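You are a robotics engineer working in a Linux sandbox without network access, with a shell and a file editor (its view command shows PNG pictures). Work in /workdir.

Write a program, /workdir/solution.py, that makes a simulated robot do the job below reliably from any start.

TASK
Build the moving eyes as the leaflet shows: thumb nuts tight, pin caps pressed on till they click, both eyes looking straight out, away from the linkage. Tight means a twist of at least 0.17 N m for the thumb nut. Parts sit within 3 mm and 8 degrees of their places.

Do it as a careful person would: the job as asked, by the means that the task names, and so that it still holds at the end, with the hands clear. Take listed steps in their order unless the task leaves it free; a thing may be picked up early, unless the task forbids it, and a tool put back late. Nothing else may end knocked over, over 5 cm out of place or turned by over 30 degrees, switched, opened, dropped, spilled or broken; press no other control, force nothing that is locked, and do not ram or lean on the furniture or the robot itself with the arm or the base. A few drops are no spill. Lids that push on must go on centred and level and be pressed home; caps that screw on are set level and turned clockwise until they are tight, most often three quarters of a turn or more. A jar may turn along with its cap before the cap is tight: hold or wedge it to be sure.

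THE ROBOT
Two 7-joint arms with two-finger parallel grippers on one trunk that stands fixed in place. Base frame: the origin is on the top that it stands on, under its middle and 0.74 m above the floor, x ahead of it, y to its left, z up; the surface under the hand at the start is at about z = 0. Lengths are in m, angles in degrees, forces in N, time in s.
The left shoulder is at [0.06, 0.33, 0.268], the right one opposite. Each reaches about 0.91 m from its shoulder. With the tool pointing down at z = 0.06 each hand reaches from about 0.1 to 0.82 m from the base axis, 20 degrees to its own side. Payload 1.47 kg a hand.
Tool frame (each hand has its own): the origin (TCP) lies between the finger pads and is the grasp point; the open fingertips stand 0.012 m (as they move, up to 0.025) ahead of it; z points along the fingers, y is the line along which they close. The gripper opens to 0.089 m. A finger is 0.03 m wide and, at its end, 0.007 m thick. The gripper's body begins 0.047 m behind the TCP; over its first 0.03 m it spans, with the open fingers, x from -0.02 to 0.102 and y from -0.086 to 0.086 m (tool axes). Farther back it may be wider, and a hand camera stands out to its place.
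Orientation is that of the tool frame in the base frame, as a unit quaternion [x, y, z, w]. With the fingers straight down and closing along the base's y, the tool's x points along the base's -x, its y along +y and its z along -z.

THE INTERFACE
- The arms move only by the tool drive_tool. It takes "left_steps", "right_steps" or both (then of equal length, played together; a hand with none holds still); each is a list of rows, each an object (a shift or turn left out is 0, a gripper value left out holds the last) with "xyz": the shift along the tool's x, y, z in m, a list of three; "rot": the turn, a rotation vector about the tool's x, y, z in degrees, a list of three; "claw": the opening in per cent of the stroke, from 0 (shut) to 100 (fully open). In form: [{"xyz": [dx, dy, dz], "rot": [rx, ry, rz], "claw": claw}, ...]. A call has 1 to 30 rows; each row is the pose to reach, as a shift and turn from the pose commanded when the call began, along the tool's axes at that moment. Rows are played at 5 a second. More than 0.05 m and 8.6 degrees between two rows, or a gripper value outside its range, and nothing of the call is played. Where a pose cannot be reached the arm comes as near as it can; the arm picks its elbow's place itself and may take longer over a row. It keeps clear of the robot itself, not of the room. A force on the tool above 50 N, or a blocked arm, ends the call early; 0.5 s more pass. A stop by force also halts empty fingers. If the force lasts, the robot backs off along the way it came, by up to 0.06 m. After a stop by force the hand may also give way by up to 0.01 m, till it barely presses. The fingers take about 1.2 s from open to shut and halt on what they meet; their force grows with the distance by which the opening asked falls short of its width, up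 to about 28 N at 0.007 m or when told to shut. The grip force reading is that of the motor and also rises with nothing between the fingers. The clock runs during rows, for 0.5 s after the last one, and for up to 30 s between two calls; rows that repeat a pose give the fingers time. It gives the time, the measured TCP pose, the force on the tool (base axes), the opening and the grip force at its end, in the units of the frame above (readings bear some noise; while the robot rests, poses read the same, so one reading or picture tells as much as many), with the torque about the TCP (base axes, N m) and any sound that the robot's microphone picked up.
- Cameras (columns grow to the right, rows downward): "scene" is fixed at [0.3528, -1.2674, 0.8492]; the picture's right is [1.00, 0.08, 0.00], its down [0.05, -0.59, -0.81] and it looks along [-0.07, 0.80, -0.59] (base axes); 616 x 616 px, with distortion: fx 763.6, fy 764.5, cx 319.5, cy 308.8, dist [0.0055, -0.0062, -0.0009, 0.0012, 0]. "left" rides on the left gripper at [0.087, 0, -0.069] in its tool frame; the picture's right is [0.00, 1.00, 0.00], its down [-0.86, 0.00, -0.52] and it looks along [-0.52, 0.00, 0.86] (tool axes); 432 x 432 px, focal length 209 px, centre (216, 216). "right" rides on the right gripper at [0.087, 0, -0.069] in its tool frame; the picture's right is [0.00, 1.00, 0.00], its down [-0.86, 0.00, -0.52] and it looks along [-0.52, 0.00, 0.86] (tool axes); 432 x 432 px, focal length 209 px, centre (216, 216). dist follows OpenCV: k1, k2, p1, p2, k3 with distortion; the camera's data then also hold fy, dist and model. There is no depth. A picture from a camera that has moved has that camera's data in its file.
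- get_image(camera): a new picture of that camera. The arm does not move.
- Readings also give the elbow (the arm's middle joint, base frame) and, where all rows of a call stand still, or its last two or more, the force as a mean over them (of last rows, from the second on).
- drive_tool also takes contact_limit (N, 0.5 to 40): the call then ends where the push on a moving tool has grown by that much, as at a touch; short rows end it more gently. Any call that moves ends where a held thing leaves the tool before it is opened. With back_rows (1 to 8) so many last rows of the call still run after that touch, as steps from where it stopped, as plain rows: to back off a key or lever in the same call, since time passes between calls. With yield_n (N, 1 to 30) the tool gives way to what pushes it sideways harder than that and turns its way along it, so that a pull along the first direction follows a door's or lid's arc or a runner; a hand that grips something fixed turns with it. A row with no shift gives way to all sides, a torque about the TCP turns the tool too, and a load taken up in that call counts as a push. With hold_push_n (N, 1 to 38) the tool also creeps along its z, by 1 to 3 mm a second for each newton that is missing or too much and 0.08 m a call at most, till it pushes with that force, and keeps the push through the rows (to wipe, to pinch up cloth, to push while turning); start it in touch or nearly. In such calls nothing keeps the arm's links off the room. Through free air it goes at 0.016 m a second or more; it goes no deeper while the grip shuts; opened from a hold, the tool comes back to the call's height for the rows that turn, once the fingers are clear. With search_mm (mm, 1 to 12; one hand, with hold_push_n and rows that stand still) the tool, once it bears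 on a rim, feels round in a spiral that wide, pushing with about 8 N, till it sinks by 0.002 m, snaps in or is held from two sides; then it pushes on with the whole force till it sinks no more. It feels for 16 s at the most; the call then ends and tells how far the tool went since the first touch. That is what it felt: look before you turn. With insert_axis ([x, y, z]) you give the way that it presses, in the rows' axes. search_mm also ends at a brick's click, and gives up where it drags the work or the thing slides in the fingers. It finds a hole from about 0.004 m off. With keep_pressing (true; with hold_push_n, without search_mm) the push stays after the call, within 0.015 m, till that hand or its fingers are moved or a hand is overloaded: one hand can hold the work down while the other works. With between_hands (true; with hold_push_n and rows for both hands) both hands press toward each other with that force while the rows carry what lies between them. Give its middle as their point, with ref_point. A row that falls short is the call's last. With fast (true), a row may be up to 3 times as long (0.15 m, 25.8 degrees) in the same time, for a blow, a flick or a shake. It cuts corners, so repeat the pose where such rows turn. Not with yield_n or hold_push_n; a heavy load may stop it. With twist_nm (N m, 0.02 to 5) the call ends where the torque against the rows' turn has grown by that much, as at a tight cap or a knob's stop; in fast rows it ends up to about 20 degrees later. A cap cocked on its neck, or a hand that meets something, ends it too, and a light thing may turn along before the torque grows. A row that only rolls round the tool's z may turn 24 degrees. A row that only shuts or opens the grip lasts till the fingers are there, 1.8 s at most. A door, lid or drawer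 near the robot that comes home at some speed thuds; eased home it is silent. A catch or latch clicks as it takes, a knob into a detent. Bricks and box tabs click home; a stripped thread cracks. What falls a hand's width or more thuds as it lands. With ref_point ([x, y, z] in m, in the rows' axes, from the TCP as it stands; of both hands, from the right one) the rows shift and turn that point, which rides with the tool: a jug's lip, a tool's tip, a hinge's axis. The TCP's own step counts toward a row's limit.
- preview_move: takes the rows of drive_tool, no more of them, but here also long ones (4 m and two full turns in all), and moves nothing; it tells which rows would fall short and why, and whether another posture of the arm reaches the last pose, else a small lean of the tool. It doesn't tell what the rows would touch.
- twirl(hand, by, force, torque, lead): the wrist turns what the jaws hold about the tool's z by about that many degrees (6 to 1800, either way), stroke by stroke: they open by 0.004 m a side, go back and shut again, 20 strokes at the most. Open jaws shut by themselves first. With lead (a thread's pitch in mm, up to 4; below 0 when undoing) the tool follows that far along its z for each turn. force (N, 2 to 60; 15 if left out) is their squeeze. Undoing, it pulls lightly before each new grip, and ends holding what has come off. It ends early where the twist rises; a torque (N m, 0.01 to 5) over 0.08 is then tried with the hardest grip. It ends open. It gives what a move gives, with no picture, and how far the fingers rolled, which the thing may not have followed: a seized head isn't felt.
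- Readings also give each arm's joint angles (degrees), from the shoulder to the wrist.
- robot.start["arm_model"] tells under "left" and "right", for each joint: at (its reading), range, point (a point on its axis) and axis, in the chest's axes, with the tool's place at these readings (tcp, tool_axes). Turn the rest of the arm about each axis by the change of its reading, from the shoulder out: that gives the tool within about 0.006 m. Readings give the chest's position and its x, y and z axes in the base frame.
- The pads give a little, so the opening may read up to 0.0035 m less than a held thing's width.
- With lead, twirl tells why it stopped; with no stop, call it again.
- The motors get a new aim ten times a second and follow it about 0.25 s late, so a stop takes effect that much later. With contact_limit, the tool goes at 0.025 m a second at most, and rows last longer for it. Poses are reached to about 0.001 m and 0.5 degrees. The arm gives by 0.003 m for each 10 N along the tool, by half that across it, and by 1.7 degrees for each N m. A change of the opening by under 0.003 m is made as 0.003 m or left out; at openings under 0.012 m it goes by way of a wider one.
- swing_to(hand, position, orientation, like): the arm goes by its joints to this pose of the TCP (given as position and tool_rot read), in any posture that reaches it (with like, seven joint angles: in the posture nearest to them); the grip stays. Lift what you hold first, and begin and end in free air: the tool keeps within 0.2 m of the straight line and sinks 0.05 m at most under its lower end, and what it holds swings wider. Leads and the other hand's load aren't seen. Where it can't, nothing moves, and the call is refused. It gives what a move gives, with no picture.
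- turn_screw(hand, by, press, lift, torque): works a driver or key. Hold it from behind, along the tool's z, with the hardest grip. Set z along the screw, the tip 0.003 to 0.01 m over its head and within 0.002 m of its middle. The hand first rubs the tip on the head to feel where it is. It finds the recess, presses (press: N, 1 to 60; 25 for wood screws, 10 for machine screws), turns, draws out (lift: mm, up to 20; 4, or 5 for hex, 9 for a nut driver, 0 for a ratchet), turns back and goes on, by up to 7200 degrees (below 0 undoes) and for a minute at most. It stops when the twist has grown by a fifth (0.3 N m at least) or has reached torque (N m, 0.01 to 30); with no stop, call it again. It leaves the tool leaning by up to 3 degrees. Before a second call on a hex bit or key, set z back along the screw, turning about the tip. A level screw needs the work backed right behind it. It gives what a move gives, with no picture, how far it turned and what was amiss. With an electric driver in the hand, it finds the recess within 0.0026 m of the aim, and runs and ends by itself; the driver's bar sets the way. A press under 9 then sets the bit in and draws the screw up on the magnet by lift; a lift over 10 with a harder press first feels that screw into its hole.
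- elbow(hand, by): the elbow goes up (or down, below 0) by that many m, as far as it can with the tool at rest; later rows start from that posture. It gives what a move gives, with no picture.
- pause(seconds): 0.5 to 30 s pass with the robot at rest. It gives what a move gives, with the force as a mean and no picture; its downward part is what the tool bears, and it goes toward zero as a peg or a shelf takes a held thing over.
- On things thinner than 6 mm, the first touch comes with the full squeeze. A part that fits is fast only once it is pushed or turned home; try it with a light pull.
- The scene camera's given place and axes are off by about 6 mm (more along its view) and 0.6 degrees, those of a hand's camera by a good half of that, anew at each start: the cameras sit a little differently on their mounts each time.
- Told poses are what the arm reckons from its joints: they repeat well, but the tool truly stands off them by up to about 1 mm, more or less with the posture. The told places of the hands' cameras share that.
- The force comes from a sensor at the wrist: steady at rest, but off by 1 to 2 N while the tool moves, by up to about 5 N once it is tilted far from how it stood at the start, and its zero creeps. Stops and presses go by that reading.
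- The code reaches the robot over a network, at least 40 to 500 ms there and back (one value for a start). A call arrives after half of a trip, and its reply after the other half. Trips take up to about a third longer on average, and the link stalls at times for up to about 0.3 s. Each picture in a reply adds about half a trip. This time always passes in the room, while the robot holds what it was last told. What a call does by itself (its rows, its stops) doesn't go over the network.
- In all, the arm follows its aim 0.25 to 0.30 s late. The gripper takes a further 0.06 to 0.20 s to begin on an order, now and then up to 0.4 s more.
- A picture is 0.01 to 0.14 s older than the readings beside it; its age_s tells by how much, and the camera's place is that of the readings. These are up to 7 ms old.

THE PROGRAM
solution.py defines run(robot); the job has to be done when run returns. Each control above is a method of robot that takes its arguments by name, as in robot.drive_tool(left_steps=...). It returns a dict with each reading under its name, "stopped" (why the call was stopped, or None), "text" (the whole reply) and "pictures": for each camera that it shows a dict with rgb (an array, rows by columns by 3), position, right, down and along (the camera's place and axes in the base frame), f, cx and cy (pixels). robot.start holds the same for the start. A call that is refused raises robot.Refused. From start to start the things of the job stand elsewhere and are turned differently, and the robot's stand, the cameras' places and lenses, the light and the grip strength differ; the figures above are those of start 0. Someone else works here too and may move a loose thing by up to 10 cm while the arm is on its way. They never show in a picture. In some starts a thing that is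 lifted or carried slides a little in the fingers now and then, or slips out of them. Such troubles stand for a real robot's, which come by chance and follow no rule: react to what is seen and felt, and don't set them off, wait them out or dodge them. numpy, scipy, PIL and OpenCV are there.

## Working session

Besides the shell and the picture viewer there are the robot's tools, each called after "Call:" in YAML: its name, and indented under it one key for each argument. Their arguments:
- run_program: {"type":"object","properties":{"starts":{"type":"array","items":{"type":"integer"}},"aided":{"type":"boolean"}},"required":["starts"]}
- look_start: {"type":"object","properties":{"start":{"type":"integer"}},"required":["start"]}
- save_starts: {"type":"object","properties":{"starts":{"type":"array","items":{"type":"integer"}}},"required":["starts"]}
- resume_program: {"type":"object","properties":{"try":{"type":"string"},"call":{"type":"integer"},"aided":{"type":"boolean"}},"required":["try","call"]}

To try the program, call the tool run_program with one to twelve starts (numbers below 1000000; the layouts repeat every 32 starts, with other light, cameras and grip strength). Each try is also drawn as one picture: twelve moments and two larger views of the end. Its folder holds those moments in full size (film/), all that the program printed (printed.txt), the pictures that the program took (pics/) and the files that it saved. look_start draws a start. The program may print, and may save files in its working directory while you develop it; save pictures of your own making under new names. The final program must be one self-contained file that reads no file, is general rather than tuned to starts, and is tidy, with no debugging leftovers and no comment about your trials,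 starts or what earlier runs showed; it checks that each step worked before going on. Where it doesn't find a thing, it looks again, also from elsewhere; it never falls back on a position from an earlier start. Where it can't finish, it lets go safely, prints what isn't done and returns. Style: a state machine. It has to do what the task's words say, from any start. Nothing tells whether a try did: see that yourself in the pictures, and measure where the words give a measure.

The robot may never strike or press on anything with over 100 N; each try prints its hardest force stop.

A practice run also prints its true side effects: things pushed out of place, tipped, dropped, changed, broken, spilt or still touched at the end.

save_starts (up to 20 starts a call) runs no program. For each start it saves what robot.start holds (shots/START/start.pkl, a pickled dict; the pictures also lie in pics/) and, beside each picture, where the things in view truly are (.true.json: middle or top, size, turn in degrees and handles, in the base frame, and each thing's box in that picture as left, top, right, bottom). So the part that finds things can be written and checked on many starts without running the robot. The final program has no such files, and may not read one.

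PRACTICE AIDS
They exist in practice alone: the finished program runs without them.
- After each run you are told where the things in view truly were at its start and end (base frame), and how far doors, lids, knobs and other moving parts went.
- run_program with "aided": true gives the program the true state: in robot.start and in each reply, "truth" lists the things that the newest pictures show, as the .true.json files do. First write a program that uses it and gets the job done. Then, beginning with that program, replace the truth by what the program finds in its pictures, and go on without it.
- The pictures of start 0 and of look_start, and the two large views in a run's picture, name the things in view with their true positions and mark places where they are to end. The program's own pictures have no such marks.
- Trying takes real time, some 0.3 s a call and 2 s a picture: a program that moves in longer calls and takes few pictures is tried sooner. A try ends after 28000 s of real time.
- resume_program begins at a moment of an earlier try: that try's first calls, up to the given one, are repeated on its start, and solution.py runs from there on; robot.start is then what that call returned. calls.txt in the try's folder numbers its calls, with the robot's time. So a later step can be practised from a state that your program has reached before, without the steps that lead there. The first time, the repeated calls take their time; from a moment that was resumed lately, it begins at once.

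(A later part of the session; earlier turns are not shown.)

```bash
cd /workdir; cat src/ka_stray.py src/k_bench.py
```

```text
# ---------------------------------------------------------------- parts that lie anyhow

VOXEL = 1.5 * MM
RESTING = 0.15      # a pose in which a part rests is preferred unless it fits worse by this share


def surfaces(view, things):
    """Per pixel, the depth of the nearest known surface and the number of its face; the table is face 0."""
    rays = view.rays(pixel_grid(view))
    depth, faces, count = view.eye[2] / np.maximum(-rays[..., 2], 1e-3), np.zeros(rays.shape[:2], int), 1
    for shape, T in things:
        for solid in shape.solids:
            where = view.cover(Shape([solid]), T, 1)
            speed = rays[where] @ T[:3, :3] @ solid.planes[:, :3].T + 1e-12
            when = (solid.planes[:, 3] - solid.planes[:, :3] @ carry(inverse(T), view.eye)) / speed
            entries = np.where(speed < 0, when, 0)
            hit = entries.max(1) < np.minimum(np.where(speed > 0, when, np.inf).min(1), depth[where])
            where[where] = hit
            depth[where], faces[where] = entries.max(1)[hit], count + entries.argmax(1)[hit] * isinstance(solid, Prism)
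            count += len(solid.planes)
    return depth, faces


class Clues:
    """What a view tells of a missing part, per pixel: 1 where it seems to lie, -1 where it does not, else 0."""

    def __init__(self, view, kind, tint, things):
        self.view = view
        depth, faces = surfaces(view, things)
        self.depth = np.where(view.blocked, 0, depth).astype(np.float32)
        labels = np.where(view.blocked, faces.max() + 1, faces)
        present, labels, areas = np.unique(labels, return_inverse=True, return_counts=True)
        labels = labels.reshape(faces.shape)
        usual = np.array([ndimage.median(view.colour[..., k], labels, range(len(present))) for k in range(3)]).T
        odd = view.colour - usual[labels]
        size = 2 * min(round(1.5 * kind.width * MM * view.f / view.eye[2]) + 6, 70) + 1
        odd -= (cv2.medianBlur(np.clip(odd * 80 + 128, 0, 255).astype(np.uint8), size) - 127.5) / 80
        tints = view.colour[..., 1:] - tint
        tints /= np.maximum(np.linalg.norm(tints, axis=2, keepdims=True) / 0.3, 1)
        alike = paint_misfit(kind, np.dstack([np.minimum(odd[..., 0], 0.4), tints])) < 0.06
        stands_out = np.linalg.norm(odd * [1, 1.6, 1.6], axis=2) > 0.15
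        seam = ndimage.maximum_filter(faces, 3) != ndimage.minimum_filter(faces, 3)
        unsure = alike & (seam | (areas[labels] < 2500)) & (np.linalg.norm(usual[labels][..., 1:] - view.colour[..., 1:], axis=2) < 0.1)
        self.map = np.where(alike & stands_out, np.where(unsure, 0.3, 1), np.where(unsure | stands_out, -0.3, -1)).astype(np.float32)

    def sight(self, points):
        """The pixels of a grid of points in space, and which of them nothing known hides."""
        local = carry(inverse(self.view.camera), points)
        pixels = self.view.pixels(local)
        return pixels, self.view.inside(pixels) & (local[..., 2] < self.view.sample(self.depth, pixels) + 2 * MM)

    def at(self, points):
        """The clue for each point of a grid; 0 where it is hidden."""
        pixels, seen = self.sight(points)
        return self.view.sample(self.map, pixels) * seen

    def along(self, points, steps):
        """How clearly an edge runs along a small step from each point of a grid; 0 where it is hidden."""
        pixels, seen = self.sight(points)
        dx, dy = np.moveaxis(self.view.project(points + steps) - pixels, -1, 0)
        grain = self.view.sample(self.view.grain, pixels)
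        return seen * ((grain[..., 0] * (dy * dy - dx * dx) - grain[..., 1] * 2 * dx * dy) / (dx * dx + dy * dy + 1e-9) - 0.15)


@functools.lru_cache(maxsize=None)
def skin(kind):
    """Points a little under the surface of a part's painted body, about its middle."""
    low, high = kind.shape.corners.min(0), kind.shape.corners.max(0)
    points = np.random.default_rng(0).uniform(low, high, (30000, 3))
    points = points[points[:, 0] < 8 * MM] if kind is MOTOR else points
    return points[abs(kind.shape.distance(points) + 1.2 * MM) < 0.4 * MM][:120] - kind.middle


def attitudes(kind):
    """Rotation matrices for all the ways in which a part may lie."""
    if kind.round:
        step, spins = (10, 10) if kind is EYE else (15, 45 if kind is CRANK else 360)
        angles = [(yaw, tilt, spin) for tilt in range(0, 181, step) for spin in range(0, 360, spins)
                  for yaw in np.linspace(0, 360, max(1, round(360 / step * math.sin(math.radians(tilt)))), endpoint=False)]
        return Rotation.from_euler("ZYZ", angles, degrees=True).as_matrix()
    angles = itertools.product(range(0, 360 // len(kind.like), 10), range(-45, 46, 9), range(0, 360, 30))
    return Rotation.from_euler("ZYX", list(angles), degrees=True).as_matrix()


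def nestle(volume, origin, kind, start):
    """Shifts the part, in each of its attitudes, to where it best fills a volume of clues; returns poses and scores."""
    axes = attitudes(kind)
    offsets = (skin(kind) @ axes.transpose(0, 2, 1) / VOXEL).astype(np.float32)
    places = np.tile((start - origin) / VOXEL, (len(axes), 1))

    def filled(places):
        index = np.clip(np.rint(places[:, None] + offsets).astype(int), 0, np.array(volume.shape) - 1)
        return volume[index[..., 0], index[..., 1], index[..., 2]].mean(1)

    scores = filled(places)
    for length, way in itertools.product((4, 4, 2, 2, 1, 1, 0.5), np.vstack([np.eye(3), -np.eye(3)])):
        tried = filled(places + length * way)
        places[tried > scores] += length * way
        scores = np.maximum(scores, tried)
    return [pose(origin + place * VOXEL, R) @ pose(-kind.middle) for place, R in zip(places, axes)], scores


def look_alikes(kind, T):
    """The poses that have much the same outline as this one."""
    spins = range(0, 360, 10 if kind.round and len(kind.like) == 1 else 180)
    return [T @ pose(kind.middle) @ turned(x=flip) @ turned(z=spin) @ pose(-kind.middle) for flip in (0, 180) for spin in spins]


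@functools.lru_cache(maxsize=None)
def footings(kind):
    """The outward normals of the faces on which a part can rest."""
    planes = ConvexHull(kind.shape.corners).equations
    feet = kind.middle - planes[:, :3] * (planes @ [*kind.middle, 1])[:, None]
    stable = (feet @ planes[:, :3].T + planes[:, 3]).max(1) < 0.02 * MM
    return np.unique(planes[stable, :3].round(3), axis=0)


def rests(kind, T, height):
    """The poses near a given one in which a part rests on a level."""
    faces = sorted(footings(kind) @ T[:3, :3].T, key=lambda normal: -normal[2])
    faces = {round(float(normal @ T[:3, 2]), 1) if kind.round else k: normal for k, normal in enumerate(faces) if normal[2] < -0.55}
    middle = carry(T, kind.middle)
    poses = [pose(middle, rotation(unit(np.cross(UP, normal)) * math.acos(min(-normal[2], 1))) @ T[:3, :3]) @ pose(-kind.middle)
             for normal in faces.values()]
    return [raised(U, height - carry(U, kind.shape.corners)[:, 2].min()) for U in poses]


def room_at(points, things):
    """How far points lie from the table and some (shape, pose)s."""
    return np.min([points[:, 2], *(shape.distance(carry(inverse(T), points)) for shape, T in things)], axis=0)


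def by_paint(volume, grid, kind):
    """Yields likely poses for each place at which the volume of clues is dense."""
    dense = ndimage.gaussian_filter(np.maximum(volume, -0.3), 0.25 * kind.width * MM / VOXEL)
    while dense.max() > 0.05:
        near = np.linalg.norm(grid - grid[np.unravel_index(dense.argmax(), dense.shape)], axis=-1) < 1.6 * kind.radius
        if not (volume[near] > 0.2).any():
            return
        dense[near] = -1
        poses, scores = nestle(volume, grid[0, 0, 0], kind, grid[near & (volume > 0.2)].mean(0))
        yield [poses[k] for k in np.argsort(-scores)[:150] if scores[k] > scores.max() - 0.2]


def by_outline(clues, grid, things):
    """Yields likely poses of an eyeball, which is as pale as the table, for each place with its round outline."""
    ball, marks, axes = EYE.shape.solids[0], EYE.shape.edges, attitudes(EYE)
    angles = np.arange(24)[:, None, None] * np.pi / 12
    centres = np.moveaxis(grid, 2, 0).reshape(grid.shape[2], -1, 3)[12:52]
    scores = np.zeros(centres.shape[:2])
    for clue, (layer, score) in itertools.product(clues, zip(centres, scores)):
        across = np.cross(layer - clue.view.eye, clue.view.camera[:3, 0])
        u, v = (w / np.linalg.norm(w, axis=1)[:, None] for w in (across, np.cross(layer - clue.view.eye, across)))
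        score += clue.along(layer + ball.radius * (np.cos(angles) * u + np.sin(angles) * v), MM * (np.cos(angles) * v - np.sin(angles) * u)).mean(0)
    centres = centres.reshape(-1, 3)[np.argsort(-scores.ravel())[:3000]]
    centres = centres[room_at(centres, things) > 0.012]
    while len(centres):
        T, _ = fit([clue.view for clue in clues], BARE_BALL, pose(centres[0] - ball.centre), spread(2, 2, 2, 0.01, 0.01, 0.01), things)
        centre = carry(T, ball.centre)
        points, steps, *normals = (part @ axes.transpose(0, 2, 1) for part in np.hsplit(marks[:, :12] - np.r_[ball.centre, [0] * 9], 4))
        facing = [np.clip(np.max(normals @ unit(clue.view.eye - centre), axis=0) - 0.1, 0, 0.3) for clue in clues]
        fits = sum((shown * (clue.along(centre + points, steps) - 0.15)).sum(1) for clue, shown in zip(clues, facing))
        yield [pose(centre, axes[k]) @ pose(-ball.centre) for k in np.argsort(-fits)[:14]]
        centres = centres[np.linalg.norm(centres - centres[0], axis=1) > 0.012]


def locate(clues, kind, point, things):
    """The part near a point that best explains views from several sides, in whatever pose; or None."""
    origin, views = point * [1, 1, 0] - [0.09, 0.09, 3 * VOXEL], [clue.view for clue in clues]
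    grid = origin + np.moveaxis(np.mgrid[:120, :120, :68], 0, -1) * VOXEL
    things = [(shape, T) for shape, T in things if shape.distance(carry(inverse(T), [point]))[0] < 0.2]
    votes = np.array([clue.at(grid) for clue in clues])
    volume = (votes.mean(0) + votes.min(0)) / 2
    volume[volume > -0.5] -= 2 * (room_at(grid[volume > -0.5], things) < -MM)
    volume = ndimage.gaussian_filter(np.maximum(volume, -1), 0.7)

    def sunk(T):
        """A penalty for lying within what is solid."""
        return 3 * (room_at(carry(T, skin(kind) + kind.middle), things) < -MM).mean()

    def best_fit(poses, count, sigma):
        """The worth, pose and share of edges found of the best fit from some poses."""
        poses = sorted(poses, key=lambda T: -agreement(views, kind.shape, T, things, 3))[:count]
        fits = [fit(views, kind.shape, T, sigma, things, np.eye(4)) for T in poses]
        worths = [agreement(views, kind.shape, T, things, 1.5) for T, _ in fits]
        return max([(worth - abs(worth) * sunk(T), T, support) for worth, (T, support) in zip(worths, fits)],
                   key=lambda result: result[0], default=(-np.inf, None, 0.0))

    found, free, lying = [], spread(3, 3, 3, 8, 8, 8), spread(3, 3, 0.5, 0.5, 0.5, 8)
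    for poses in itertools.islice(by_outline(clues, grid, things) if kind is EYE else by_paint(volume, grid, kind), 3):
        worth, T, support = best_fit(poses, 14, free)
        middle = carry(T, kind.middle)
        height = PLATE_TOP * MM * (room_at(middle[None] * [1, 1, 0] + UP * 7 * MM, things)[0] < 0)
        if kind is not EYE:
            twins = look_alikes(kind, T)
            worth, T, support = best_fit(twins, 4, free)
            resting = [U for twin in twins for U in rests(kind, twin, height) if apart(U @ pose(kind.middle), pose(middle))[0] < 7 * MM]
            rest = best_fit(resting, 6, lying)
            _, T, support = rest if rest[0] > worth - RESTING * abs(worth) else (worth, T, support)
        elif (centre := carry(T, kind.shape.solids[0].centre))[2] < height + 17.7 * MM:
            _, T, support = best_fit([flat(*centre[:2], height, yaw) for yaw in range(0, 360, 10)], 4, lying)
        if kind in (STRAP, SPACER, LINK) and tilt_of(T) > 90:
            T = kind.upended(T)
        filled = ndimage.map_coordinates(volume, ((carry(T, skin(kind) + kind.middle) - origin) / VOXEL).T, order=1, mode="nearest").mean()
        found.append(Part(kind, T, support * (0.82 if kind is EYE else 0.6 + 0.4 * filled) * (1 - sunk(T))))
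    return max(found, key=lambda part: part.merit, default=None)


class Hunt:
    """The search for a part that fell or is not among those that stand upright on the table."""

    def __init__(self, bench, kind, origin):
        self.bench, self.kind, self.origin = bench, kind, origin * [1, 1, 0]
        self.sound = [part.pose for part in bench.loose if part.kind is kind]
        self.places = [(0.05, self.origin)]
        self.places += [(0.08, carry(bench.plate, (x, 0, 0))) for x in (-0.055, 0.055)]
        self.examined = []
        self.found, self.rounds = None, 0

    def known(self):
        """All that is not the missing part, as (shape, pose)s."""
        loose = [part for part in self.bench.loose
                 if part.kind is not self.kind or any(apart(part.pose, T)[0] < 0.01 for T in self.sound)]
        return self.bench.room + self.bench.assembly() + [(part.kind.shape, part.pose) for part in loose]

    def note(self, view):
        """Enters the patches on the table that have the part's paint and size."""
        hidden = np.any([view.blocked] + [view.cover(*thing, 3) for thing in self.known()], axis=0)
        scene = Scene(view, self.bench.tints[view.hand], self.bench.floor, hidden)
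        for mask, points in scene.patches():
            size = np.ptp(points, axis=0).max() / self.kind.radius
            if paint_misfit(self.kind, scene.contrast[mask].mean(0)) < 0.075 and 1 < size < 4.5:
                self.places.append((0.0, points.mean(0)))

    def next_place(self):
        """The likeliest place that has not been examined, within a range that grows from round to round; or None."""
        self.rounds += 1
        options = [(doubt + np.linalg.norm(point - self.origin), point) for doubt, point in self.places
                   if all(np.linalg.norm(point - done) > 0.04 for done in self.examined)]
        cost, point = min(options, key=lambda option: option[0], default=(np.inf, None))
        if cost > 0.2 + 0.06 * self.rounds:
            return None
        self.examined.append(point)
        return point

    def examine(self, views, point):
        """Looks for the part near a point in views from several sides, and keeps the best find."""
        things = self.known()
        part = locate([Clues(view, self.kind, self.bench.tints[view.hand], things) for view in views], self.kind, point, things)
        if part and part.merit > (self.found.merit if self.found else 0.33):
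            self.found = part

    def sure(self):
        """Whether the best find will do; the longer nothing better turns up, the less it takes."""
        return self.found is not None and self.found.merit > 0.53 - 0.015 * self.rounds

    def hopeless(self):
        """Whether to stop; with another such part at hand, the job can go on sooner."""
        return self.rounds >= (8 if self.sound else 25)


# ---------------------------------------------------------------- what is known of the bench

class Relief:
    """How high unknown things may stand on the table, carved down by each picture. It serves as a shape."""
    STEP = 0.01

    def __init__(self, floor, feet):
        self.cells = table_grid(self.STEP, -0.2, 0.95, -0.85, 0.85)
        self.levels = np.arange(0, 0.235, self.STEP)
        self.corners = np.array([self.cells[0, 0], self.cells[-1, -1] + UP * self.levels[-1]])
        self.bare = np.zeros(self.cells.shape[:2], bool)
        self.clear = np.zeros((len(self.levels),) + self.bare.shape, bool)
        self.clear[0] = carry(inverse(floor), self.cells)[..., 1] > -0.015
        for foot in feet:
            self.clear[0] |= np.linalg.norm(self.cells[..., :2] - foot[:2], axis=2) < 0.095
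        self.field = None

    def carve(self, view, table, known):
        """Clears the space through which the view sees the table or things of known shape."""
        unknown = grown(~grown(table | known, 1), 1)
        passed = grown(~grown(unknown, 6), 6)
        pixels = view.project(self.cells)
        self.bare |= view.inside(pixels) & (view.sample(table.astype(np.uint8), pixels) > 0)
        for clear, z in zip(self.clear, self.levels):
            pixels = view.project(self.cells + UP * z)
            clear |= view.inside(pixels) & (view.sample(passed.astype(np.uint8), pixels) > 0)
        self.field = None

    def distance(self, points):
        """How far each point lies from anything unknown."""
        if self.field is None:
            free = np.logical_or.accumulate(self.clear, axis=0)
            self.field = (ndimage.distance_transform_edt(np.pad(free, ((0, 6), (0, 0), (0, 0)), constant_values=True)) - 0.7) * self.STEP
        return ndimage.map_coordinates(self.field, ((points - self.cells[0, 0]) / self.STEP).T[::-1], order=1, mode="nearest")


class Bench:
    """The leaflets, the plate, the parts fitted to it and those that lie loose."""

    def __init__(self, floor, tints, feet):
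        self.floor, self.tints = floor, tints
        self.relief = Relief(floor, feet)
        self.along = np.arange(-1.5, 1.5, 4 * MM)
        self.gaps = np.zeros((8, len(self.along)), bool)
        self.room = self.fixtures()
        self.plate = None
        self.fitted = {}
        self.loose = []
        self.sightings = []

    def fixtures(self):
        """The wall, the pole's foot and the leaflets; these stand wherever the table was not seen through their plane."""
        labels, _ = ndimage.label(self.gaps.sum(0) < 2)
        runs = [self.along[window] / MM for window, in ndimage.find_objects(labels)]
        boards = [board_shape(run[0] - 3, run[-1] + 3) for run in runs if run[-1] - run[0] > 100]
        return [(shape, self.floor) for shape in boards + [wall_shape()]] + [POLE_FOOT]

    def assembly(self, but=None):
        """The plate and the fitted parts as (shape, pose)s."""
        if self.plate is None:
            return []
        return [(PLATE, self.plate)] + [(part.kind.shape, self.plate @ part.pose)
                                        for name, part in self.fitted.items() if name != but]

    def top(self):
        """The height of the plate with what is fitted to it."""
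        return max(carry(T, shape.corners)[:, 2].max() for shape, T in self.assembly())

    def around(self, but=None):
        """All that stands on the table but the leaflets and the assembly."""
        return [(self.relief, np.eye(4))] + [(part.kind.shape, part.pose) for part in self.loose if part is not but]

    def clutter(self):
        """All that a hand has to pass over, with a block for the assembly."""
        block = [] if self.plate is None else [(Shape([box(-113, 113, -87, 87, 0, self.top() / MM)]), self.plate)]
        return self.around() + block

    def seat(self, step):
        """A step's place in the plate's frame, as the parts that bear it were last seen."""
        frames = [self.fitted[name].pose if name in self.fitted else np.eye(4) for name, _, _ in step.points]
        points = np.array([carry(T, (x * MM, y * MM, 0))[:2] for T, (_, x, y) in zip(frames, step.points)])
        dx, dy = points[-1] - points[0]
        yaw = math.degrees(math.atan2(dy, dx)) if len(points) > 1 else yaw_of(frames[0])
        return flat(*points.mean(0), step.z * MM, yaw + step.turn)

    def take_in(self, view, held=()):
        """Updates the loose parts, the relief and the leaflets' ends from a view; returns the parts that it shows."""
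        known = np.any([np.zeros_like(view.blocked)] + [view.cover(*thing, 4) for thing in self.assembly()], axis=0)
        blocked = np.any([view.blocked] + [view.cover(*thing, 6) for thing in held], axis=0)
        scene = Scene(view, self.tints[view.hand], self.floor, known | blocked)
        for part in list(self.loose):
            cover = view.cover(part.kind.shape, part.pose)
            if cover.sum() > 60 and scene.table[cover].mean() > 0.5 and seek(view, part.kind, part.pose)[1] < 0.55:
                self.loose.remove(part)
        shown = [recognise(scene, *patch) for patch in scene.patches()]
        shown = [self.note(part) for part in shown if part and part.merit > 0.36 and part.range < 0.62]
        for part in self.loose:
            known |= view.cover(part.kind.shape, part.pose, 3)
        self.relief.carve(view, scene.table, known & ~blocked)
        heights = np.linspace(0.015, 0.12, len(self.gaps))[:, None]
        plane = np.dstack(np.broadcast_arrays(self.along, heights / math.tan(math.radians(BOARD_LEAN)), heights))
        pixels = view.project(carry(self.floor, plane))
        self.gaps |= view.inside(pixels) & (view.sample(scene.table.astype(np.uint8), pixels) > 0)
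        self.room = self.fixtures()
        return shown

    def note(self, seen):
        """Enters a sighting, unless a better one of that spot is known; returns the entry that stands."""
        self.sightings.append(seen)
        rivals = [part for part in self.loose if part.kind.shape.distance(
            carry(inverse(part.pose), [seen.pose[:3, 3] + UP * 4 * MM]))[0] < 0.008 or apart(part.pose, seen.pose)[0] < 0.018]
        best = max(rivals, key=lambda part: part.trust, default=None)
        if best and best.trust > seen.trust and not (seen.merit > 0.5 and seen.range < 0.26):
            return best
        self.loose = [part for part in self.loose if part not in rivals] + [seen]
        return seen

    def clear(self, part):
        """Forgets whatever else was thought to stand where a part has been found."""
        middle = carry(part.pose, part.kind.middle)
        self.loose = [known for known in self.loose if known.kind is not part.kind or np.linalg.norm(known.pose[:3, 3] - middle) > 0.025]
        self.relief.clear[0] |= part.kind.shape.distance(carry(inverse(part.pose), self.relief.cells.reshape(-1, 3) + UP * middle[2])
                                                         ).reshape(self.relief.bare.shape) < 0.015
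        self.relief.field = None

    def follow_plate(self, views, held=()):
        """Measures the plate anew, also where it has been moved; tells whether it was seen."""
        for moved in (False, True):
            guess = find_plate(views[-1], [*self.room, *held], self.fitted.values()) if moved else self.plate
            if guess is None:
                break
            guess = flat(*guess[:2, 3], 0, yaw_of(guess))
            others = [*self.room, *held, *((part.kind.shape, guess @ part.pose) for part in self.fitted.values())]
            T, _ = sweep(views, PLATE, guess, 4 * MM, MM, (-1, 0, 1), others)
            T, support = fit(views, PLATE, T, spread(3, 3, 0.7, 0.15, 0.15, 2), others)
            if support > 0.5:
                self.plate = T
                return True
        return False

    def seen_in_place(self, step, views, least, proud=0.0):
        """The pose of a step's part if the views show such a share of its edges in its place, or up to so many mm over it."""
        kind, seat, others = step.kind, self.plate @ self.seat(step), self.assembly(but=step.name)
        sigma = spread(1.5, 1.5, 0.3 + proud, 0.3, 0.3, 0.01 if kind.like is ANY_TURN else 4)
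        fits = [fit(views, kind.shape, raised(seat, height * MM), sigma, others) for height in np.arange(0, proud + 1, 2)]
        T, support = max(fits, key=lambda result: result[1])
        if kind is EYE:
            view = max(views, key=lambda view: unit(carry(inverse(T), view.eye))[0])
            if abs(kind.askew(toward_iris(view, T, others), seat)) > 45 and unit(carry(inverse(T), view.eye))[0] > 0.2:
                return None
        return T if support > least and apart(T, seat)[0] < (2.8 + proud) * MM and abs(kind.askew(T, seat)) < 7 else None

    def uncovered(self):
        """The steps whose parts are fitted and not held down by another."""
        def covers(over, part):
            edges = carry(inverse(over.pose) @ raised(part.pose, 3 * MM), part.kind.shape.edges[:, :3])
            return over.pose[2, 3] > part.pose[2, 3] and over.kind.shape.distance(edges).min() < 0

        return [step for step in STEPS if step.name in self.fitted
                and not any(covers(over, self.fitted[step.name]) for over in self.fitted.values())]

    def swing(self, angle):
        """Takes the levers to stand at an angle to their places, with all that rides on them."""
        turn = flat(-LEVER_HALF * MM, yaw=angle) @ flat(LEVER_HALF * MM)
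        for step in STEPS:
            if step.kind in (LEVER, TIE, LINK, CAP, EYE) and step.name in self.fitted:
                self.fitted[step.name].pose = self.seat(step) @ turn if step.kind is LEVER else self.seat(step)

    def follow_linkage(self, views):
        """Measures the angle by which the tied levers have swung within their play."""
        def shown(angle):
            self.swing(angle)
            return sum(agreement(views, part.kind.shape, self.plate @ part.pose, self.assembly(but=name), 2)
                       for name, part in self.fitted.items() if part.kind in (LEVER, TIE, CAP))

        angle = max(np.arange(-7, 7.1, 0.7), key=shown)
        self.swing(angle)
        return angle

    def follow_part(self, name, views, held=()):
        """Measures a fitted part anew, within the play that it has; returns the share of its edges found."""
        part = self.fitted[name]
        others = [*self.assembly(but=name), *held]
        sigma = spread(0.8, 0.8, 0.01, 0.01, 0.01, 0.01 if part.kind.like is ANY_TURN else 3)
        T, support = fit(views, part.kind.shape, self.plate @ part.pose, sigma, others)
        if support > 0.4:
            part.pose = inverse(self.plate) @ T
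        return support
```

```bash
cd /workdir; cat src/h_motion.py src/g_rig.py src/f_room.py
```

```text
# ---------------------------------------------------------------- free-air motion

PARKED = np.array([95.0, -25, 0, 70, 0, 135, 90])       # folded high, with the shoulder's bulge toward the back
LAST_JOINT_ROOM = 12
VIA_HEIGHTS = (0.0, 0.1, 0.13, 0.17, 0.24, 0.33)


def gap_to(points, things):
    """The least gap between points and some (shape, pose)s, up to 5 cm."""
    gap = 0.05
    low, high = points.min(0) - gap, points.max(0) + gap
    for shape, place in things:
        corners = carry(place, shape.corners)
        if (corners.max(0) > low).all() and (corners.min(0) < high).all():
            near = points[points[:, 2] < corners[:, 2].max() + gap]
            gap = min(gap, shape.distance(carry(inverse(place), near)).min(initial=1.0))
    return gap


def hand_gap(T, width, things):
    return gap_to(carry(T, hand_points(round(width / MM))), things)


def arm_gaps(spheres, rival, room):
    """How far an arm keeps from itself and a rival set of spheres, and how far its limbs keep from the room."""
    limbs = links(spheres, 2, 6)
    return (min(gap_between(links(spheres, last=2), links(spheres, first=6)), gap_between(spheres, rival)),
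            min((shape.distance(carry(inverse(place), limbs[:, :3])) - limbs[:, 3]).min() for shape, place in room))


class Passage:
    """Judges an arm's postures on the way between two; near an end that is tight itself, it may pass as tightly."""
    MARGINS = np.array([8, 20, 30, 30, 22, 15, 15]) * MM

    def __init__(self, mover, hand, ends):
        self.arm, self.room, self.groups = mover.rig.arms[hand], mover.room, (mover.room, mover.clutter, mover.work)
        self.points = np.vstack([hand_points(round(mover.rig.width(hand) / MM)), mover.loads[hand]])
        self.rival = np.vstack([POLE, mover.rig.spheres(other(hand))])
        self.ends = np.array([self.arm.chain(joints)[0][:3, 3] for joints in ends])
        gaps = np.array([self.gaps(joints) for joints in ends])
        self.least = gaps - 0.3 * abs(gaps) - MM

    def gaps(self, joints):
        """What is left to the joints' limits (a millimetre for each degree), for the arm, and for the hand with its load."""
        points = carry(self.arm.chain(joints)[0], self.points)
        return np.array([min(self.arm.slack(joints), self.arm.roll_left(joints)) * MM,
                         *arm_gaps(self.arm.spheres(joints), self.rival, self.room),
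                         points[:, 2].min(), *(gap_to(points, things) for things in self.groups)])

    def admits(self, joints):
        """Whether a posture keeps the margins; from the assembly, a tight end is left and reached upright only."""
        away = self.ends - self.arm.chain(joints)[0][:3, 3]
        least = self.least + 0.03 * np.linalg.norm(away, axis=1)[:, None]
        least[:, -1] += 0.5 * np.linalg.norm(away[:, :2], axis=1)
        return (self.gaps(joints) >= np.minimum(self.MARGINS, least.min(0))).all()

    def along(self, joints, poses):
        """The postures from this one along some poses, as far as they are admitted."""
        course = [joints]
        for T in poses:
            joints = self.arm.track(joints, T)
            if joints is None or not self.admits(joints):
                break
            course.append(joints)
        return course

    def through(self, stations):
        """Whether the arm can swing from each of these postures to the next."""
        for a, b in zip(stations, stations[1:]):
            count = math.ceil(max(abs(b - a)[:4].sum() / 4, abs(b - a)[4:].sum() / 12))
            order = sorted(range(1, count + 1), key=lambda k: -(k & -k))
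            if not all(self.admits(a + (b - a) * k / count) for k in order):
                return False
        return True

    def detour(self, start, target):
        """Postures that lead round what is in the way, found by growing branches from both ends; None if they do not meet."""
        random, trees = np.random.default_rng(0), ([[start]], [[target]])
        low, high = np.minimum(start, target) - 45, np.maximum(start, target) + 45
        for side in (0, 1) * 250:
            aim = random.uniform(low, high)
            branch = min(trees[side], key=lambda branch: abs(branch[-1] - aim).sum())
            tip = branch[-1] + (aim - branch[-1]) * random.uniform(8, 30) / abs(aim - branch[-1]).max()
            if self.through([branch[-1], tip]):
                trees[side].append([*branch, tip])
                facing = min(trees[1 - side], key=lambda branch: abs(branch[-1] - tip).sum())
                if self.through([tip, facing[-1]]):
                    return self.shortened([*branch, tip, *facing[::-1]][::1 - 2 * side])
        return None

    def shortened(self, way):
        """The way without the postures that can be skipped."""
        skip = next((k for k in range(len(way) - 1, 1, -1) if self.through([way[0], way[k]])), 1)
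        return [way[0], *self.shortened(way[skip:])] if len(way) > 2 else way


class Mover:
    """Plans and drives ways that keep a hand, its load and its arm off what stands around. The idle arm is parked."""

    def __init__(self, rig):
        self.rig = rig
        self.room, self.clutter, self.work = [], [], []
        self.loads = {hand: np.zeros((0, 3)) for hand in HANDS}
        self.rivals = {hand: np.vstack([POLE, rig.arms[other(hand)].spheres(PARKED)]) for hand in HANDS}

    def ease_from(self, hand, joints, poses):
        """How easily an arm goes from a posture through some poses: from 1 down to 0, and 0 where it cannot."""
        arm, least = self.rig.arms[hand], 1.0
        for T in poses:
            joints = None if joints is None or least <= 0 else arm.track(joints, T, steps=15)
            if joints is None:
                return 0.0
            robot, room = arm_gaps(arm.spheres(joints), self.rivals[hand], self.room)
            least = min(least, arm.slack(joints) / 20, (arm.roll_left(joints) - LAST_JOINT_ROOM) / 25,
                        (robot - 3 * MM) / 0.035, (room - 8 * MM) / 0.035)
        return max(least, 0.0)

    def posture(self, hand, *poses):
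        """How easily an arm goes through some poses, and in which posture it begins."""
        arm, best = self.rig.arms[hand], (0.0, None)
        for wrist in (0, *TURNED_WRISTS * (arm.polar(poses[-1][:3, 3])[0] < 0.3)):
            worth = 0.25 if wrist else 1.0
            if best[0] < worth:
                joints = arm.solve(poses[0], wrist)
                best = max(best, (worth * self.ease_from(hand, joints, poses), joints), key=lambda option: option[0])
        return best

    def ease(self, hand, *poses):
        return self.posture(hand, *poses)[0]

    def ways(self, arm, passage, start, target):
        """Yields the postures to swing through, from one over the start to one over the target; low and direct ways first."""
        columns = []
        for joints in (start, target):
            T = arm.chain(joints)[0]
            columns.append(passage.along(joints, [raised(T, lift) for lift in np.arange(0.02, 0.345 - T[2, 3], 0.02)]))
        for height in VIA_HEIGHTS:
            ends = [next((joints for joints in column if arm.chain(joints)[0][2, 3] > height - 0.01), column[-1]) for column in columns]
            turns = np.array([(arm.bearing(arm.chain(joints)[0]), joints[6]) for joints in ends])
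            yield ends
            stations = [arm.upright(radius, height) for radius in (0.42, 0.3, 0.52) if height] + [PARKED] * (height == VIA_HEIGHTS[-1])
            for station, stops in itertools.product(stations, ([turns.mean(0)], turns[:1], turns[1:], turns)):
                yield [ends[0], *(np.r_[bearing, station[1:6], roll] for bearing, roll in stops), ends[1]]

    def swing(self, hand, target):
        """Lifts the hand as far as is needed and swings it to a posture, or over it; tells whether there is a way."""
        arm, tool = self.rig.arms[hand], self.rig.tool(hand)
        start = self.present(hand)
        passage = Passage(self, hand, (start, target))
        way = next(filter(passage.through, self.ways(arm, passage, start, target)), None) or passage.detour(start, target)
        if way is None:
            return False
        if way[0] is not start:
            self.rig.line(hand, raised(tool, arm.chain(way[0])[0][2, 3] - tool[2, 3]), rest=0)
        for joints in way[1:]:
            self.rig.swing(hand, joints)
        return True

    def present(self, hand):
        """The arm's posture, made to agree with the told pose of its tool."""
        joints = self.rig.arms[hand].track(self.rig.joints(hand), self.rig.tool(hand))
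        return self.rig.joints(hand) if joints is None else joints

    def parked(self, hand):
        return abs(self.rig.joints(hand) - PARKED).max() < 15

    def park(self, hand):
        if not self.parked(hand):
            self.swing(hand, PARKED)

    def is_near(self, hand, poses, target, ease):
        """Whether a straight move brings the arm to the first of some poses in a posture that is about as good as the target."""
        distance, angle = apart(self.rig.tool(hand), poses[0])
        if distance > 0.15 or angle > 100:
            return False
        start, line = self.present(hand), between(self.rig.tool(hand), poses[0])
        course = Passage(self, hand, (start, target)).along(start, line)
        return len(course) > len(line) and abs(course[-1] - target)[:6].max() < 25 and self.ease_from(hand, course[-1], poses) > 0.7 * ease

    def travel(self, hand, goal, *onward):
        """Takes the hand through free air to a pose from which it can go onward."""
        ease, target = self.posture(hand, goal, *onward)
        with contextlib.suppress(NoWay):
            if ease:
                self.park(other(hand))
            if ease and (self.is_near(hand, [goal, *onward], target, ease) or self.swing(hand, target)):
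                line = between(self.rig.tool(hand), goal)
                if self.rig.in_reach(hand, [*line, *onward]):
                    self.rig.follow(hand, line)
                    return
        raise NoWay(hand, [goal, *onward][:2][-1])


# ---------------------------------------------------------------- the robot

STROKE = 0.089
NOMINAL_MOUNT = pose((0.0867, 0, -0.0694), np.array([[0, 1, 0], unit([-0.856, 0, -0.517]), unit([-0.517, 0, 0.856])]).T)


class Trouble(Exception):
    """A step did not go as planned; the job takes stock and tries again."""


class Refusal(Trouble):
    """The robot has turned a call down."""


class NoWay(Trouble):
    """A hand cannot be brought to a pose."""

    def __init__(self, hand, goal):
        super().__init__(f"the {hand} hand has no way to {np.round(goal[:3, 3], 3)}")
        self.hand, self.goal = hand, goal


def other(hand):
    return HANDS[1 - HANDS.index(hand)]


def between(A, B, step=0.04, turn=8.0):
    """Evenly spaced poses from after A to B."""
    shift, vector = difference(A, B)
    count = max(1, math.ceil(np.linalg.norm(shift) / step), math.ceil(np.linalg.norm(vector) / turn))
    return [A @ nudge(np.r_[shift, np.radians(vector)] * k / count) for k in range(1, count + 1)]


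class Rig:
    """The robot's controls, in terms of poses in the base frame."""

    def __init__(self, robot):
        self.robot, self.state = robot, robot.start
        chest = pose(robot.start["chest position"], np.array(robot.start["chest axes"]).T)
        self.arms = {hand: Kinematics(robot.start["arm_model"][hand], chest) for hand in HANDS}
        self.mounts = {hand: NOMINAL_MOUNT for hand in HANDS}
        self.clicks = 0

    def tool(self, hand):
        return pose(self.state[hand + "_position"], Rotation.from_quat(self.state[hand + "_tool_rot"]).as_matrix())

    def joints(self, hand):
        return np.array(self.state[hand + "_joint angles"], float)

    def width(self, hand):
        return self.state[hand + "_grip_width"]

    def force(self, hand):
        return np.array(self.state[hand + "_ft_force"], float)

    def call(self, control, **arguments):
        try:
            self.state = getattr(self.robot, control)(**arguments)
        except self.robot.Refused as refusal:
            raise Refusal(f"{control} was refused: {refusal}") from refusal
        self.clicks += "snap" in str(self.state.get("heard"))
        return self.state

    def rows(self, hand, poses):
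        """Rows for drive_tool, with turns that run on evenly past half a round."""
        tool, rows, last = self.tool(hand), [], np.zeros(3)
        for T in poses:
            shift, turn = difference(tool, T)
            last = min(turn, turn - 360 * unit(turn), key=lambda vector: np.linalg.norm(vector - last))
            rows.append({"xyz": shift.tolist(), "rot": last.tolist()})
        return rows

    def drive(self, hand, rows, **options):
        return self.call("drive_tool", **{hand + "_steps": rows}, **options)

    def follow(self, hand, poses, rest=2):
        """Moves through free air along closely spaced poses and comes to rest at the last."""
        for first in range(0, len(poses), 19):
            part = poses[first:first + 19]
            path = [self.tool(hand), *between(self.tool(hand), part[0], 0.048, 8.4), *part[1:]]
            rows = self.rows(hand, path[1:] + part[-1:] * (rest if first + 19 >= len(poses) else 0))
            stopped = self.drive(hand, rows[:30])["stopped"] or ""
            distance, angle = apart(self.tool(hand), part[-1])
            if "left the tool" in stopped:
                raise Trouble(f"the part slipped out of the {hand} hand")
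            if stopped or distance > 0.012 or angle > 4:
                if stopped:
                    reached = np.argmin([np.dot(apart(self.tool(hand), T), (1, 0.005)) for T in path])
                    self.drive(hand, self.rows(hand, between(self.tool(hand), path[max(reached - 1, 0)], 0.02)))
                raise NoWay(hand, poses[-1])

    def line(self, hand, T, step=0.04, rest=2):
        self.follow(hand, between(self.tool(hand), T, step), rest)

    def swing(self, hand, joints):
        """Moves by the joints to a posture, in stretches so short that the robot has no cause for a detour or a refusal."""
        arm, start = self.arms[hand], self.joints(hand)
        stops = list(np.linspace(start, joints, max(1, math.ceil(abs(joints - start)[:6].max() / 50)) + 1))
        while len(stops) > 1:
            like, T = stops[1], arm.chain(stops[1])[0]
            try:
                stopped = self.call("swing_to", hand=hand, position=T[:3, 3].tolist(), like=like.tolist(),
                                    orientation=Rotation.from_matrix(T[:3, :3]).as_quat().tolist())["stopped"] or ""
            except Refusal:
                if abs(like - stops[0]).max() > 10:
                    stops.insert(1, (stops[0] + like) / 2)
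                    continue
                stopped = ""
                self.line(hand, T, rest=0)
            if "left the tool" in stopped:
                raise Trouble(f"the part slipped out of the {hand} hand")
            if stopped or np.linalg.norm(links(self.spheres(hand) - arm.spheres(like), first=3), axis=1).max() > 0.09:
                raise NoWay(hand, T)
            del stops[0]

    def in_reach(self, hand, poses):
        """Asks the robot whether it could move along these poses from where it stands."""
        keep = np.unique(np.linspace(0, len(poses) - 1, 30).round().astype(int))
        try:
            reply = self.robot.preview_move(**{hand + "_steps": self.rows(hand, [poses[k] for k in keep])})
        except self.robot.Refused:
            return False
        return "fall short" not in reply["text"]

    def grip(self, hand, width):
        return self.drive(hand, [{"claw": float(np.clip(100 * width / STROKE, 0, 100))}])

    def view_of(self, hand, picture):
        axes = Rotation.from_matrix(np.array([picture[name] for name in ("right", "down", "along")]).T).as_matrix()
        tool = pose(self.tool(hand)[:3, 3], axes @ NOMINAL_MOUNT[:3, :3].T)
        robot = np.vstack([POLE, self.spheres(other(hand)), links(self.spheres(hand), last=4)])
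        return View(picture, hand, tool, self.mounts[hand], self.width(hand), robot)

    def look(self, hand):
        return self.view_of(hand, self.robot.get_image(camera=hand)["pictures"][hand])

    def spheres(self, hand):
        return self.arms[hand].spheres(self.joints(hand))


# ---------------------------------------------------------------- the room

BOARD_LEAN = 61.0


def corner_points(views):
    """Points in space at the corners of the first view's picture, by matching in the others."""
    first = views[0]
    grey = first.colour[..., 0]
    rows, columns = np.mgrid[:grey.shape[0], :grey.shape[1]]
    far = first.eye + 0.4 * first.rays(np.dstack([columns, rows])[::4, ::4].reshape(-1, 2))
    free = first.unhidden(far).reshape(grey[::4, ::4].shape).astype(np.uint8)
    free = cv2.erode(cv2.resize(free, grey.shape[::-1], interpolation=cv2.INTER_NEAREST), np.ones((13, 13), np.uint8))
    corners = cv2.goodFeaturesToTrack(grey, 500, 0.003, 5, mask=free, blockSize=5)
    if corners is None:
        return np.zeros((0, 3))
    corners = corners[:, 0]
    patches = corners[:, None] + np.mgrid[-4:5, -4:5].reshape(2, -1).T

    def normalised(values):
        values = values - values.mean(-1, keepdims=True)
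        return values / np.sqrt((values ** 2).sum(-1, keepdims=True) + 0.01)

    wanted, rays = normalised(first.sample(grey, patches)), first.rays(patches)
    depths = 1 / np.linspace(1 / 0.75, 1 / 0.11, 200)
    likeness = np.array([np.min([(wanted * normalised(view.sample(view.colour[..., 0].copy(),
                                                                   view.project(first.eye + depth * rays)))).sum(1)
                                 for view in views[1:]], axis=0) for depth in depths])
    best = likeness.argmax(0)
    rival = np.where(np.abs(np.arange(len(depths))[:, None] - best) > 12, likeness, -1).max(0)
    good = (likeness.max(0) > 0.85) & (likeness.max(0) > rival + 0.1)
    points = first.eye + depths[best, None] * first.rays(corners)
    return points[good & (points[:, 2] > 0.025) & (points[:, 2] < 0.27)]


def leaning_plane(points, yaws, tolerance):
    """The floor frame of the plane that the leaflets lean in (y points behind them), and how many points lie in it."""
    best = None, 0
    for yaw in yaws if len(points) else ():
        behind = carry(flat(yaw=yaw), (0, 1, 0))
        feet = np.sort(points @ behind - points[:, 2] / math.tan(math.radians(BOARD_LEAN)))
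        counts = np.searchsorted(feet, feet + 2 * tolerance) - np.arange(len(feet))
        first, count = counts.argmax(), counts.max()
        if count > best[1]:
            best = flat(*(behind * feet[first:first + count].mean()), yaw=yaw), count
    return best


BOARD_HEIGHT = 305
WALL_BEHIND = 185


def board_shape(start, end):
    """A leaflet from start to end (mm) along its foot, with its stand, in the floor frame."""
    run, rise = BOARD_HEIGHT * math.cos(math.radians(BOARD_LEAN)), BOARD_HEIGHT * math.sin(math.radians(BOARD_LEAN))
    return Shape([Hull([(x, y, z) for x in (start, end) for y, z in ((-2, 0), (run, rise + 2), (run + 3, rise), (run + 3, 0))])])


def wall_shape():
    return Shape([Hull(list(itertools.product((-2000, 2000), (WALL_BEHIND, 1000), (0, 2000))))])
```

```bash
cd /workdir; sed -n 313,448p src/m_job.py
```

```text
        elif self.looks > LOOKS_PER_SEARCH or not self.explore():
            raise GiveUp(f"no {kind.name} was found within reach")
        return State.CHOOSE

    def sight(self, view, part, least):
        """Measures the part to be taken from near by; returns by what distance and angle it differs from the plan."""
        planned, kind = self.move.part.pose, part.kind
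        T, support = seek(view, kind, part.pose, self.bench.assembly())
        if part not in self.bench.loose or support < least:
            self.bench.loose = [known for known in self.bench.loose if known is not part]
            self.scout.doubt(planned[:3, 3], 0.12)
            raise Trouble(f"the {kind.name} is not where it was")
        if kind in (NUT, CAP, EYE) and self.misgivings.get(kind) and on_its_head(view, kind, T, self.bench.assembly()):
            self.misgivings[kind] -= 1
            self.bench.loose.remove(part)
            self.missing = Hunt(self.bench, kind, T[:3, 3])
            raise Trouble(f"the {kind.name} does not stand upright")
        part.pose = flat(*T[:3, 3], yaw_of(planned) + kind.askew(T, planned))
        self.move.part = part
        return apart(part.pose, planned)

    def approach(self):
        """Goes over the part and makes sure that it still lies there."""
        move, part, kind = self.move, self.move.part, self.move.part.kind
        self.reach_for(move)
        view, shown = self.look_round(self.hand)
        seen = next((seen for seen in shown if seen.kind is kind and apart(seen.pose, part.pose)[0] < 0.02), part)
        distance, angle = self.sight(view, seen, 0.5)
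        if distance > 0.012 or angle > 12 or self.planner.at_table(move) < min(0.3, 0.5 * move.score):
            self.tries += 0.5
            return State.CHOOSE
        return State.GRASP

    def grasp(self):
        """Goes down around the part, shuts the fingers and lifts it."""
        move, kind = self.move, self.move.part.kind
        self.rig.line(self.hand, backed(move.pick, (kind.height + 0.012) / -move.pick[2, 2]))
        self.close_in(move.pick)
        if self.sight(self.rig.look(self.hand), move.part, 0.4)[0] > 2.5 * MM:
            self.close_in(move.pick)
        self.bench.loose.remove(move.part)
        self.squeeze()
        in_hand = inverse(self.tool) @ move.part.pose @ flat(move.hold * MM) @ turned(z=move.skew) @ flat(-move.hold * MM)
        if not kind.round:
            in_hand[:3, :3] = inverse(move.grasp)[:3, :3]
        in_hand[1, 3] = 0.0
        self.hold(in_hand)
        self.insertions = self.presses = self.rig.clicks = 0
        self.back_off(APPROACH)
        return State.CARRY if move.spot is None else State.SET_DOWN

    def set_down(self):
        """Leaves the part on a free spot of the table."""
        move, goal = self.move, self.move.spot @ inverse(self.in_hand)
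        self.travel(self.hand, raised(goal, 0.04), goal)
        self.lower(raised(goal, -2 * MM), 4, 2 * MM)
        self.let_go(move.spot[:3, 3])
        if isinstance(move, Move):
            self.missing = None
            self.bench.note(Part(move.part.kind, move.spot, 0.6, 0.3))
        clear = backed(self.tool, 0.025)
        self.rig.follow(self.hand, [clear, *between(clear, raised(clear, 0.05))])
        self.look_round(self.hand)
        self.tries += 1
        return State.CHOOSE

    # ------------------------------------------------------------ fitting it

    def measure(self):
        """Takes a picture and measures the held part, the plate and the parts that bear the place."""
        self.check_held()
        view, kind = self.rig.look(self.hand), self.move.part.kind
        guess, spin = self.tool @ self.in_hand, 0.01 if kind.like is ANY_TURN else 2 if kind.round else 0.6
        fits = [fit([view], kind.shape, guess, spread(1.2, 0.6, 0.5, 0.3, 0.3, spin), frame=self.tool)]
        for x, z in SLIDES:
            slid = self.tool @ flat(x * MM, 0, z * MM) @ self.in_hand
            T, support = fit([view], kind.shape, slid, spread(2, 0.6, 2, 0.3, 3, spin), frame=self.tool)
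            if T[2, 3] < guess[2, 3] + 1.5 * MM:
                fits.append((T, support / (1.12 if self.insertions else 1.4)))
        T, support = max(fits, key=lambda result: result[1])
        if support > 0.3:
            self.hold(inverse(self.tool) @ T)
        if not self.bench.follow_plate([view], self.held()):
            raise Trouble("the plate is not where it was")
        for name in {name for name, _, _ in self.step.points} - {"plate"}:
            self.bench.follow_part(name, [view], self.held())

    def carry(self):
        """Takes the part over the plate, a little aside so that the camera sees its place."""
        goal = self.seated_tool()
        lift = max(self.bench.top() + 0.016 - self.seat()[2, 3], (self.step.kind.entry + 16) * MM)
        beside = [raised(goal, lift) @ flat(y=side * 0.026) for side in (1, -1, 0)]
        comforts = [self.planner.comfort(self.hand, T, self.rig.width(self.hand), [], 1.0e-3) for T in beside]
        self.travel(self.hand, beside[int(np.argmax(np.minimum(comforts, [0.5, 0.5, 0.1])))],
                    *self.planner.work(self.hand, goal, self.step.kind))
        self.measure()
        return State.CARRY if apart(self.seated_tool(), goal)[0] > 0.015 else State.AIM

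    def aim(self):
        """Brings the part just over its pins and lines it up with them."""
        hover = raised(self.seated_tool(), (self.step.kind.entry + 4) * MM)
        over = raised(hover, self.tool[2, 3] - hover[2, 3])
        self.rig.follow(self.hand, between(self.tool, over, 0.02) + between(over, hover, 0.02))
        self.measure()
        self.rig.line(self.hand, raised(self.seated_tool(), (self.step.kind.entry + 2) * MM))
        return State.INSERT

    def probe(self):
        """Tries a long part lightly at places round the aim until it goes in; returns the pose to go down to, or None.

        A part that touches early has slid down in the fingers, along the line of sight, where the camera tells it least.
        """
        entry = self.step.kind.entry * MM
        for x, y, yaw in PROBES:
            goal = flat(*carry(flat(yaw=yaw_of(self.tool)), (x * MM, y * MM, 0))) @ self.seated_tool(yaw)
            over, inside = raised(goal, entry + 2 * MM), raised(goal, entry - 3.5 * MM)
            if not self.lower(inside, 3, 0.45 * MM, via=[raised(self.tool, max(0.0, over[2, 3] - self.tool[2, 3])), over]):
                return goal
            early = self.tool[2, 3] - goal[2, 3] - entry
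            if early > 1.8 * MM:
                sight = self.in_hand[:3, 3] - self.rig.mounts[self.hand][:3, 3]
                self.hold(pose(sight * early / -(self.tool[2, :3] @ sight)) @ self.in_hand)
                break
        return None

    def insert(self):
        """Lowers the part; where it bears on a rim, feels for the hole."""
        kind = self.step.kind
        goal = raised(self.seated_tool(), kind.proud * MM) if kind.round else self.probe()
        if goal is not None:
            self.lower(raised(goal, -3 * MM), 5, 1.5 * MM)
            if kind is NUT or (kind.round and self.tool[2, 3] - goal[2, 3] > 2 * MM):
                self.rig.drive(self.hand, [{}] * 5, hold_push_n=8 if kind is NUT else 12, search_mm=3, insert_axis=(-self.tool[2, :3]).tolist())
            elif self.tool[2, 3] - goal[2, 3] > 2 * MM:
                self.lower(raised(goal, -3 * MM), 10, MM)
            if self.tool[2, 3] - goal[2, 3] < (0.4 if kind is NUT else 2.2) * MM:
```

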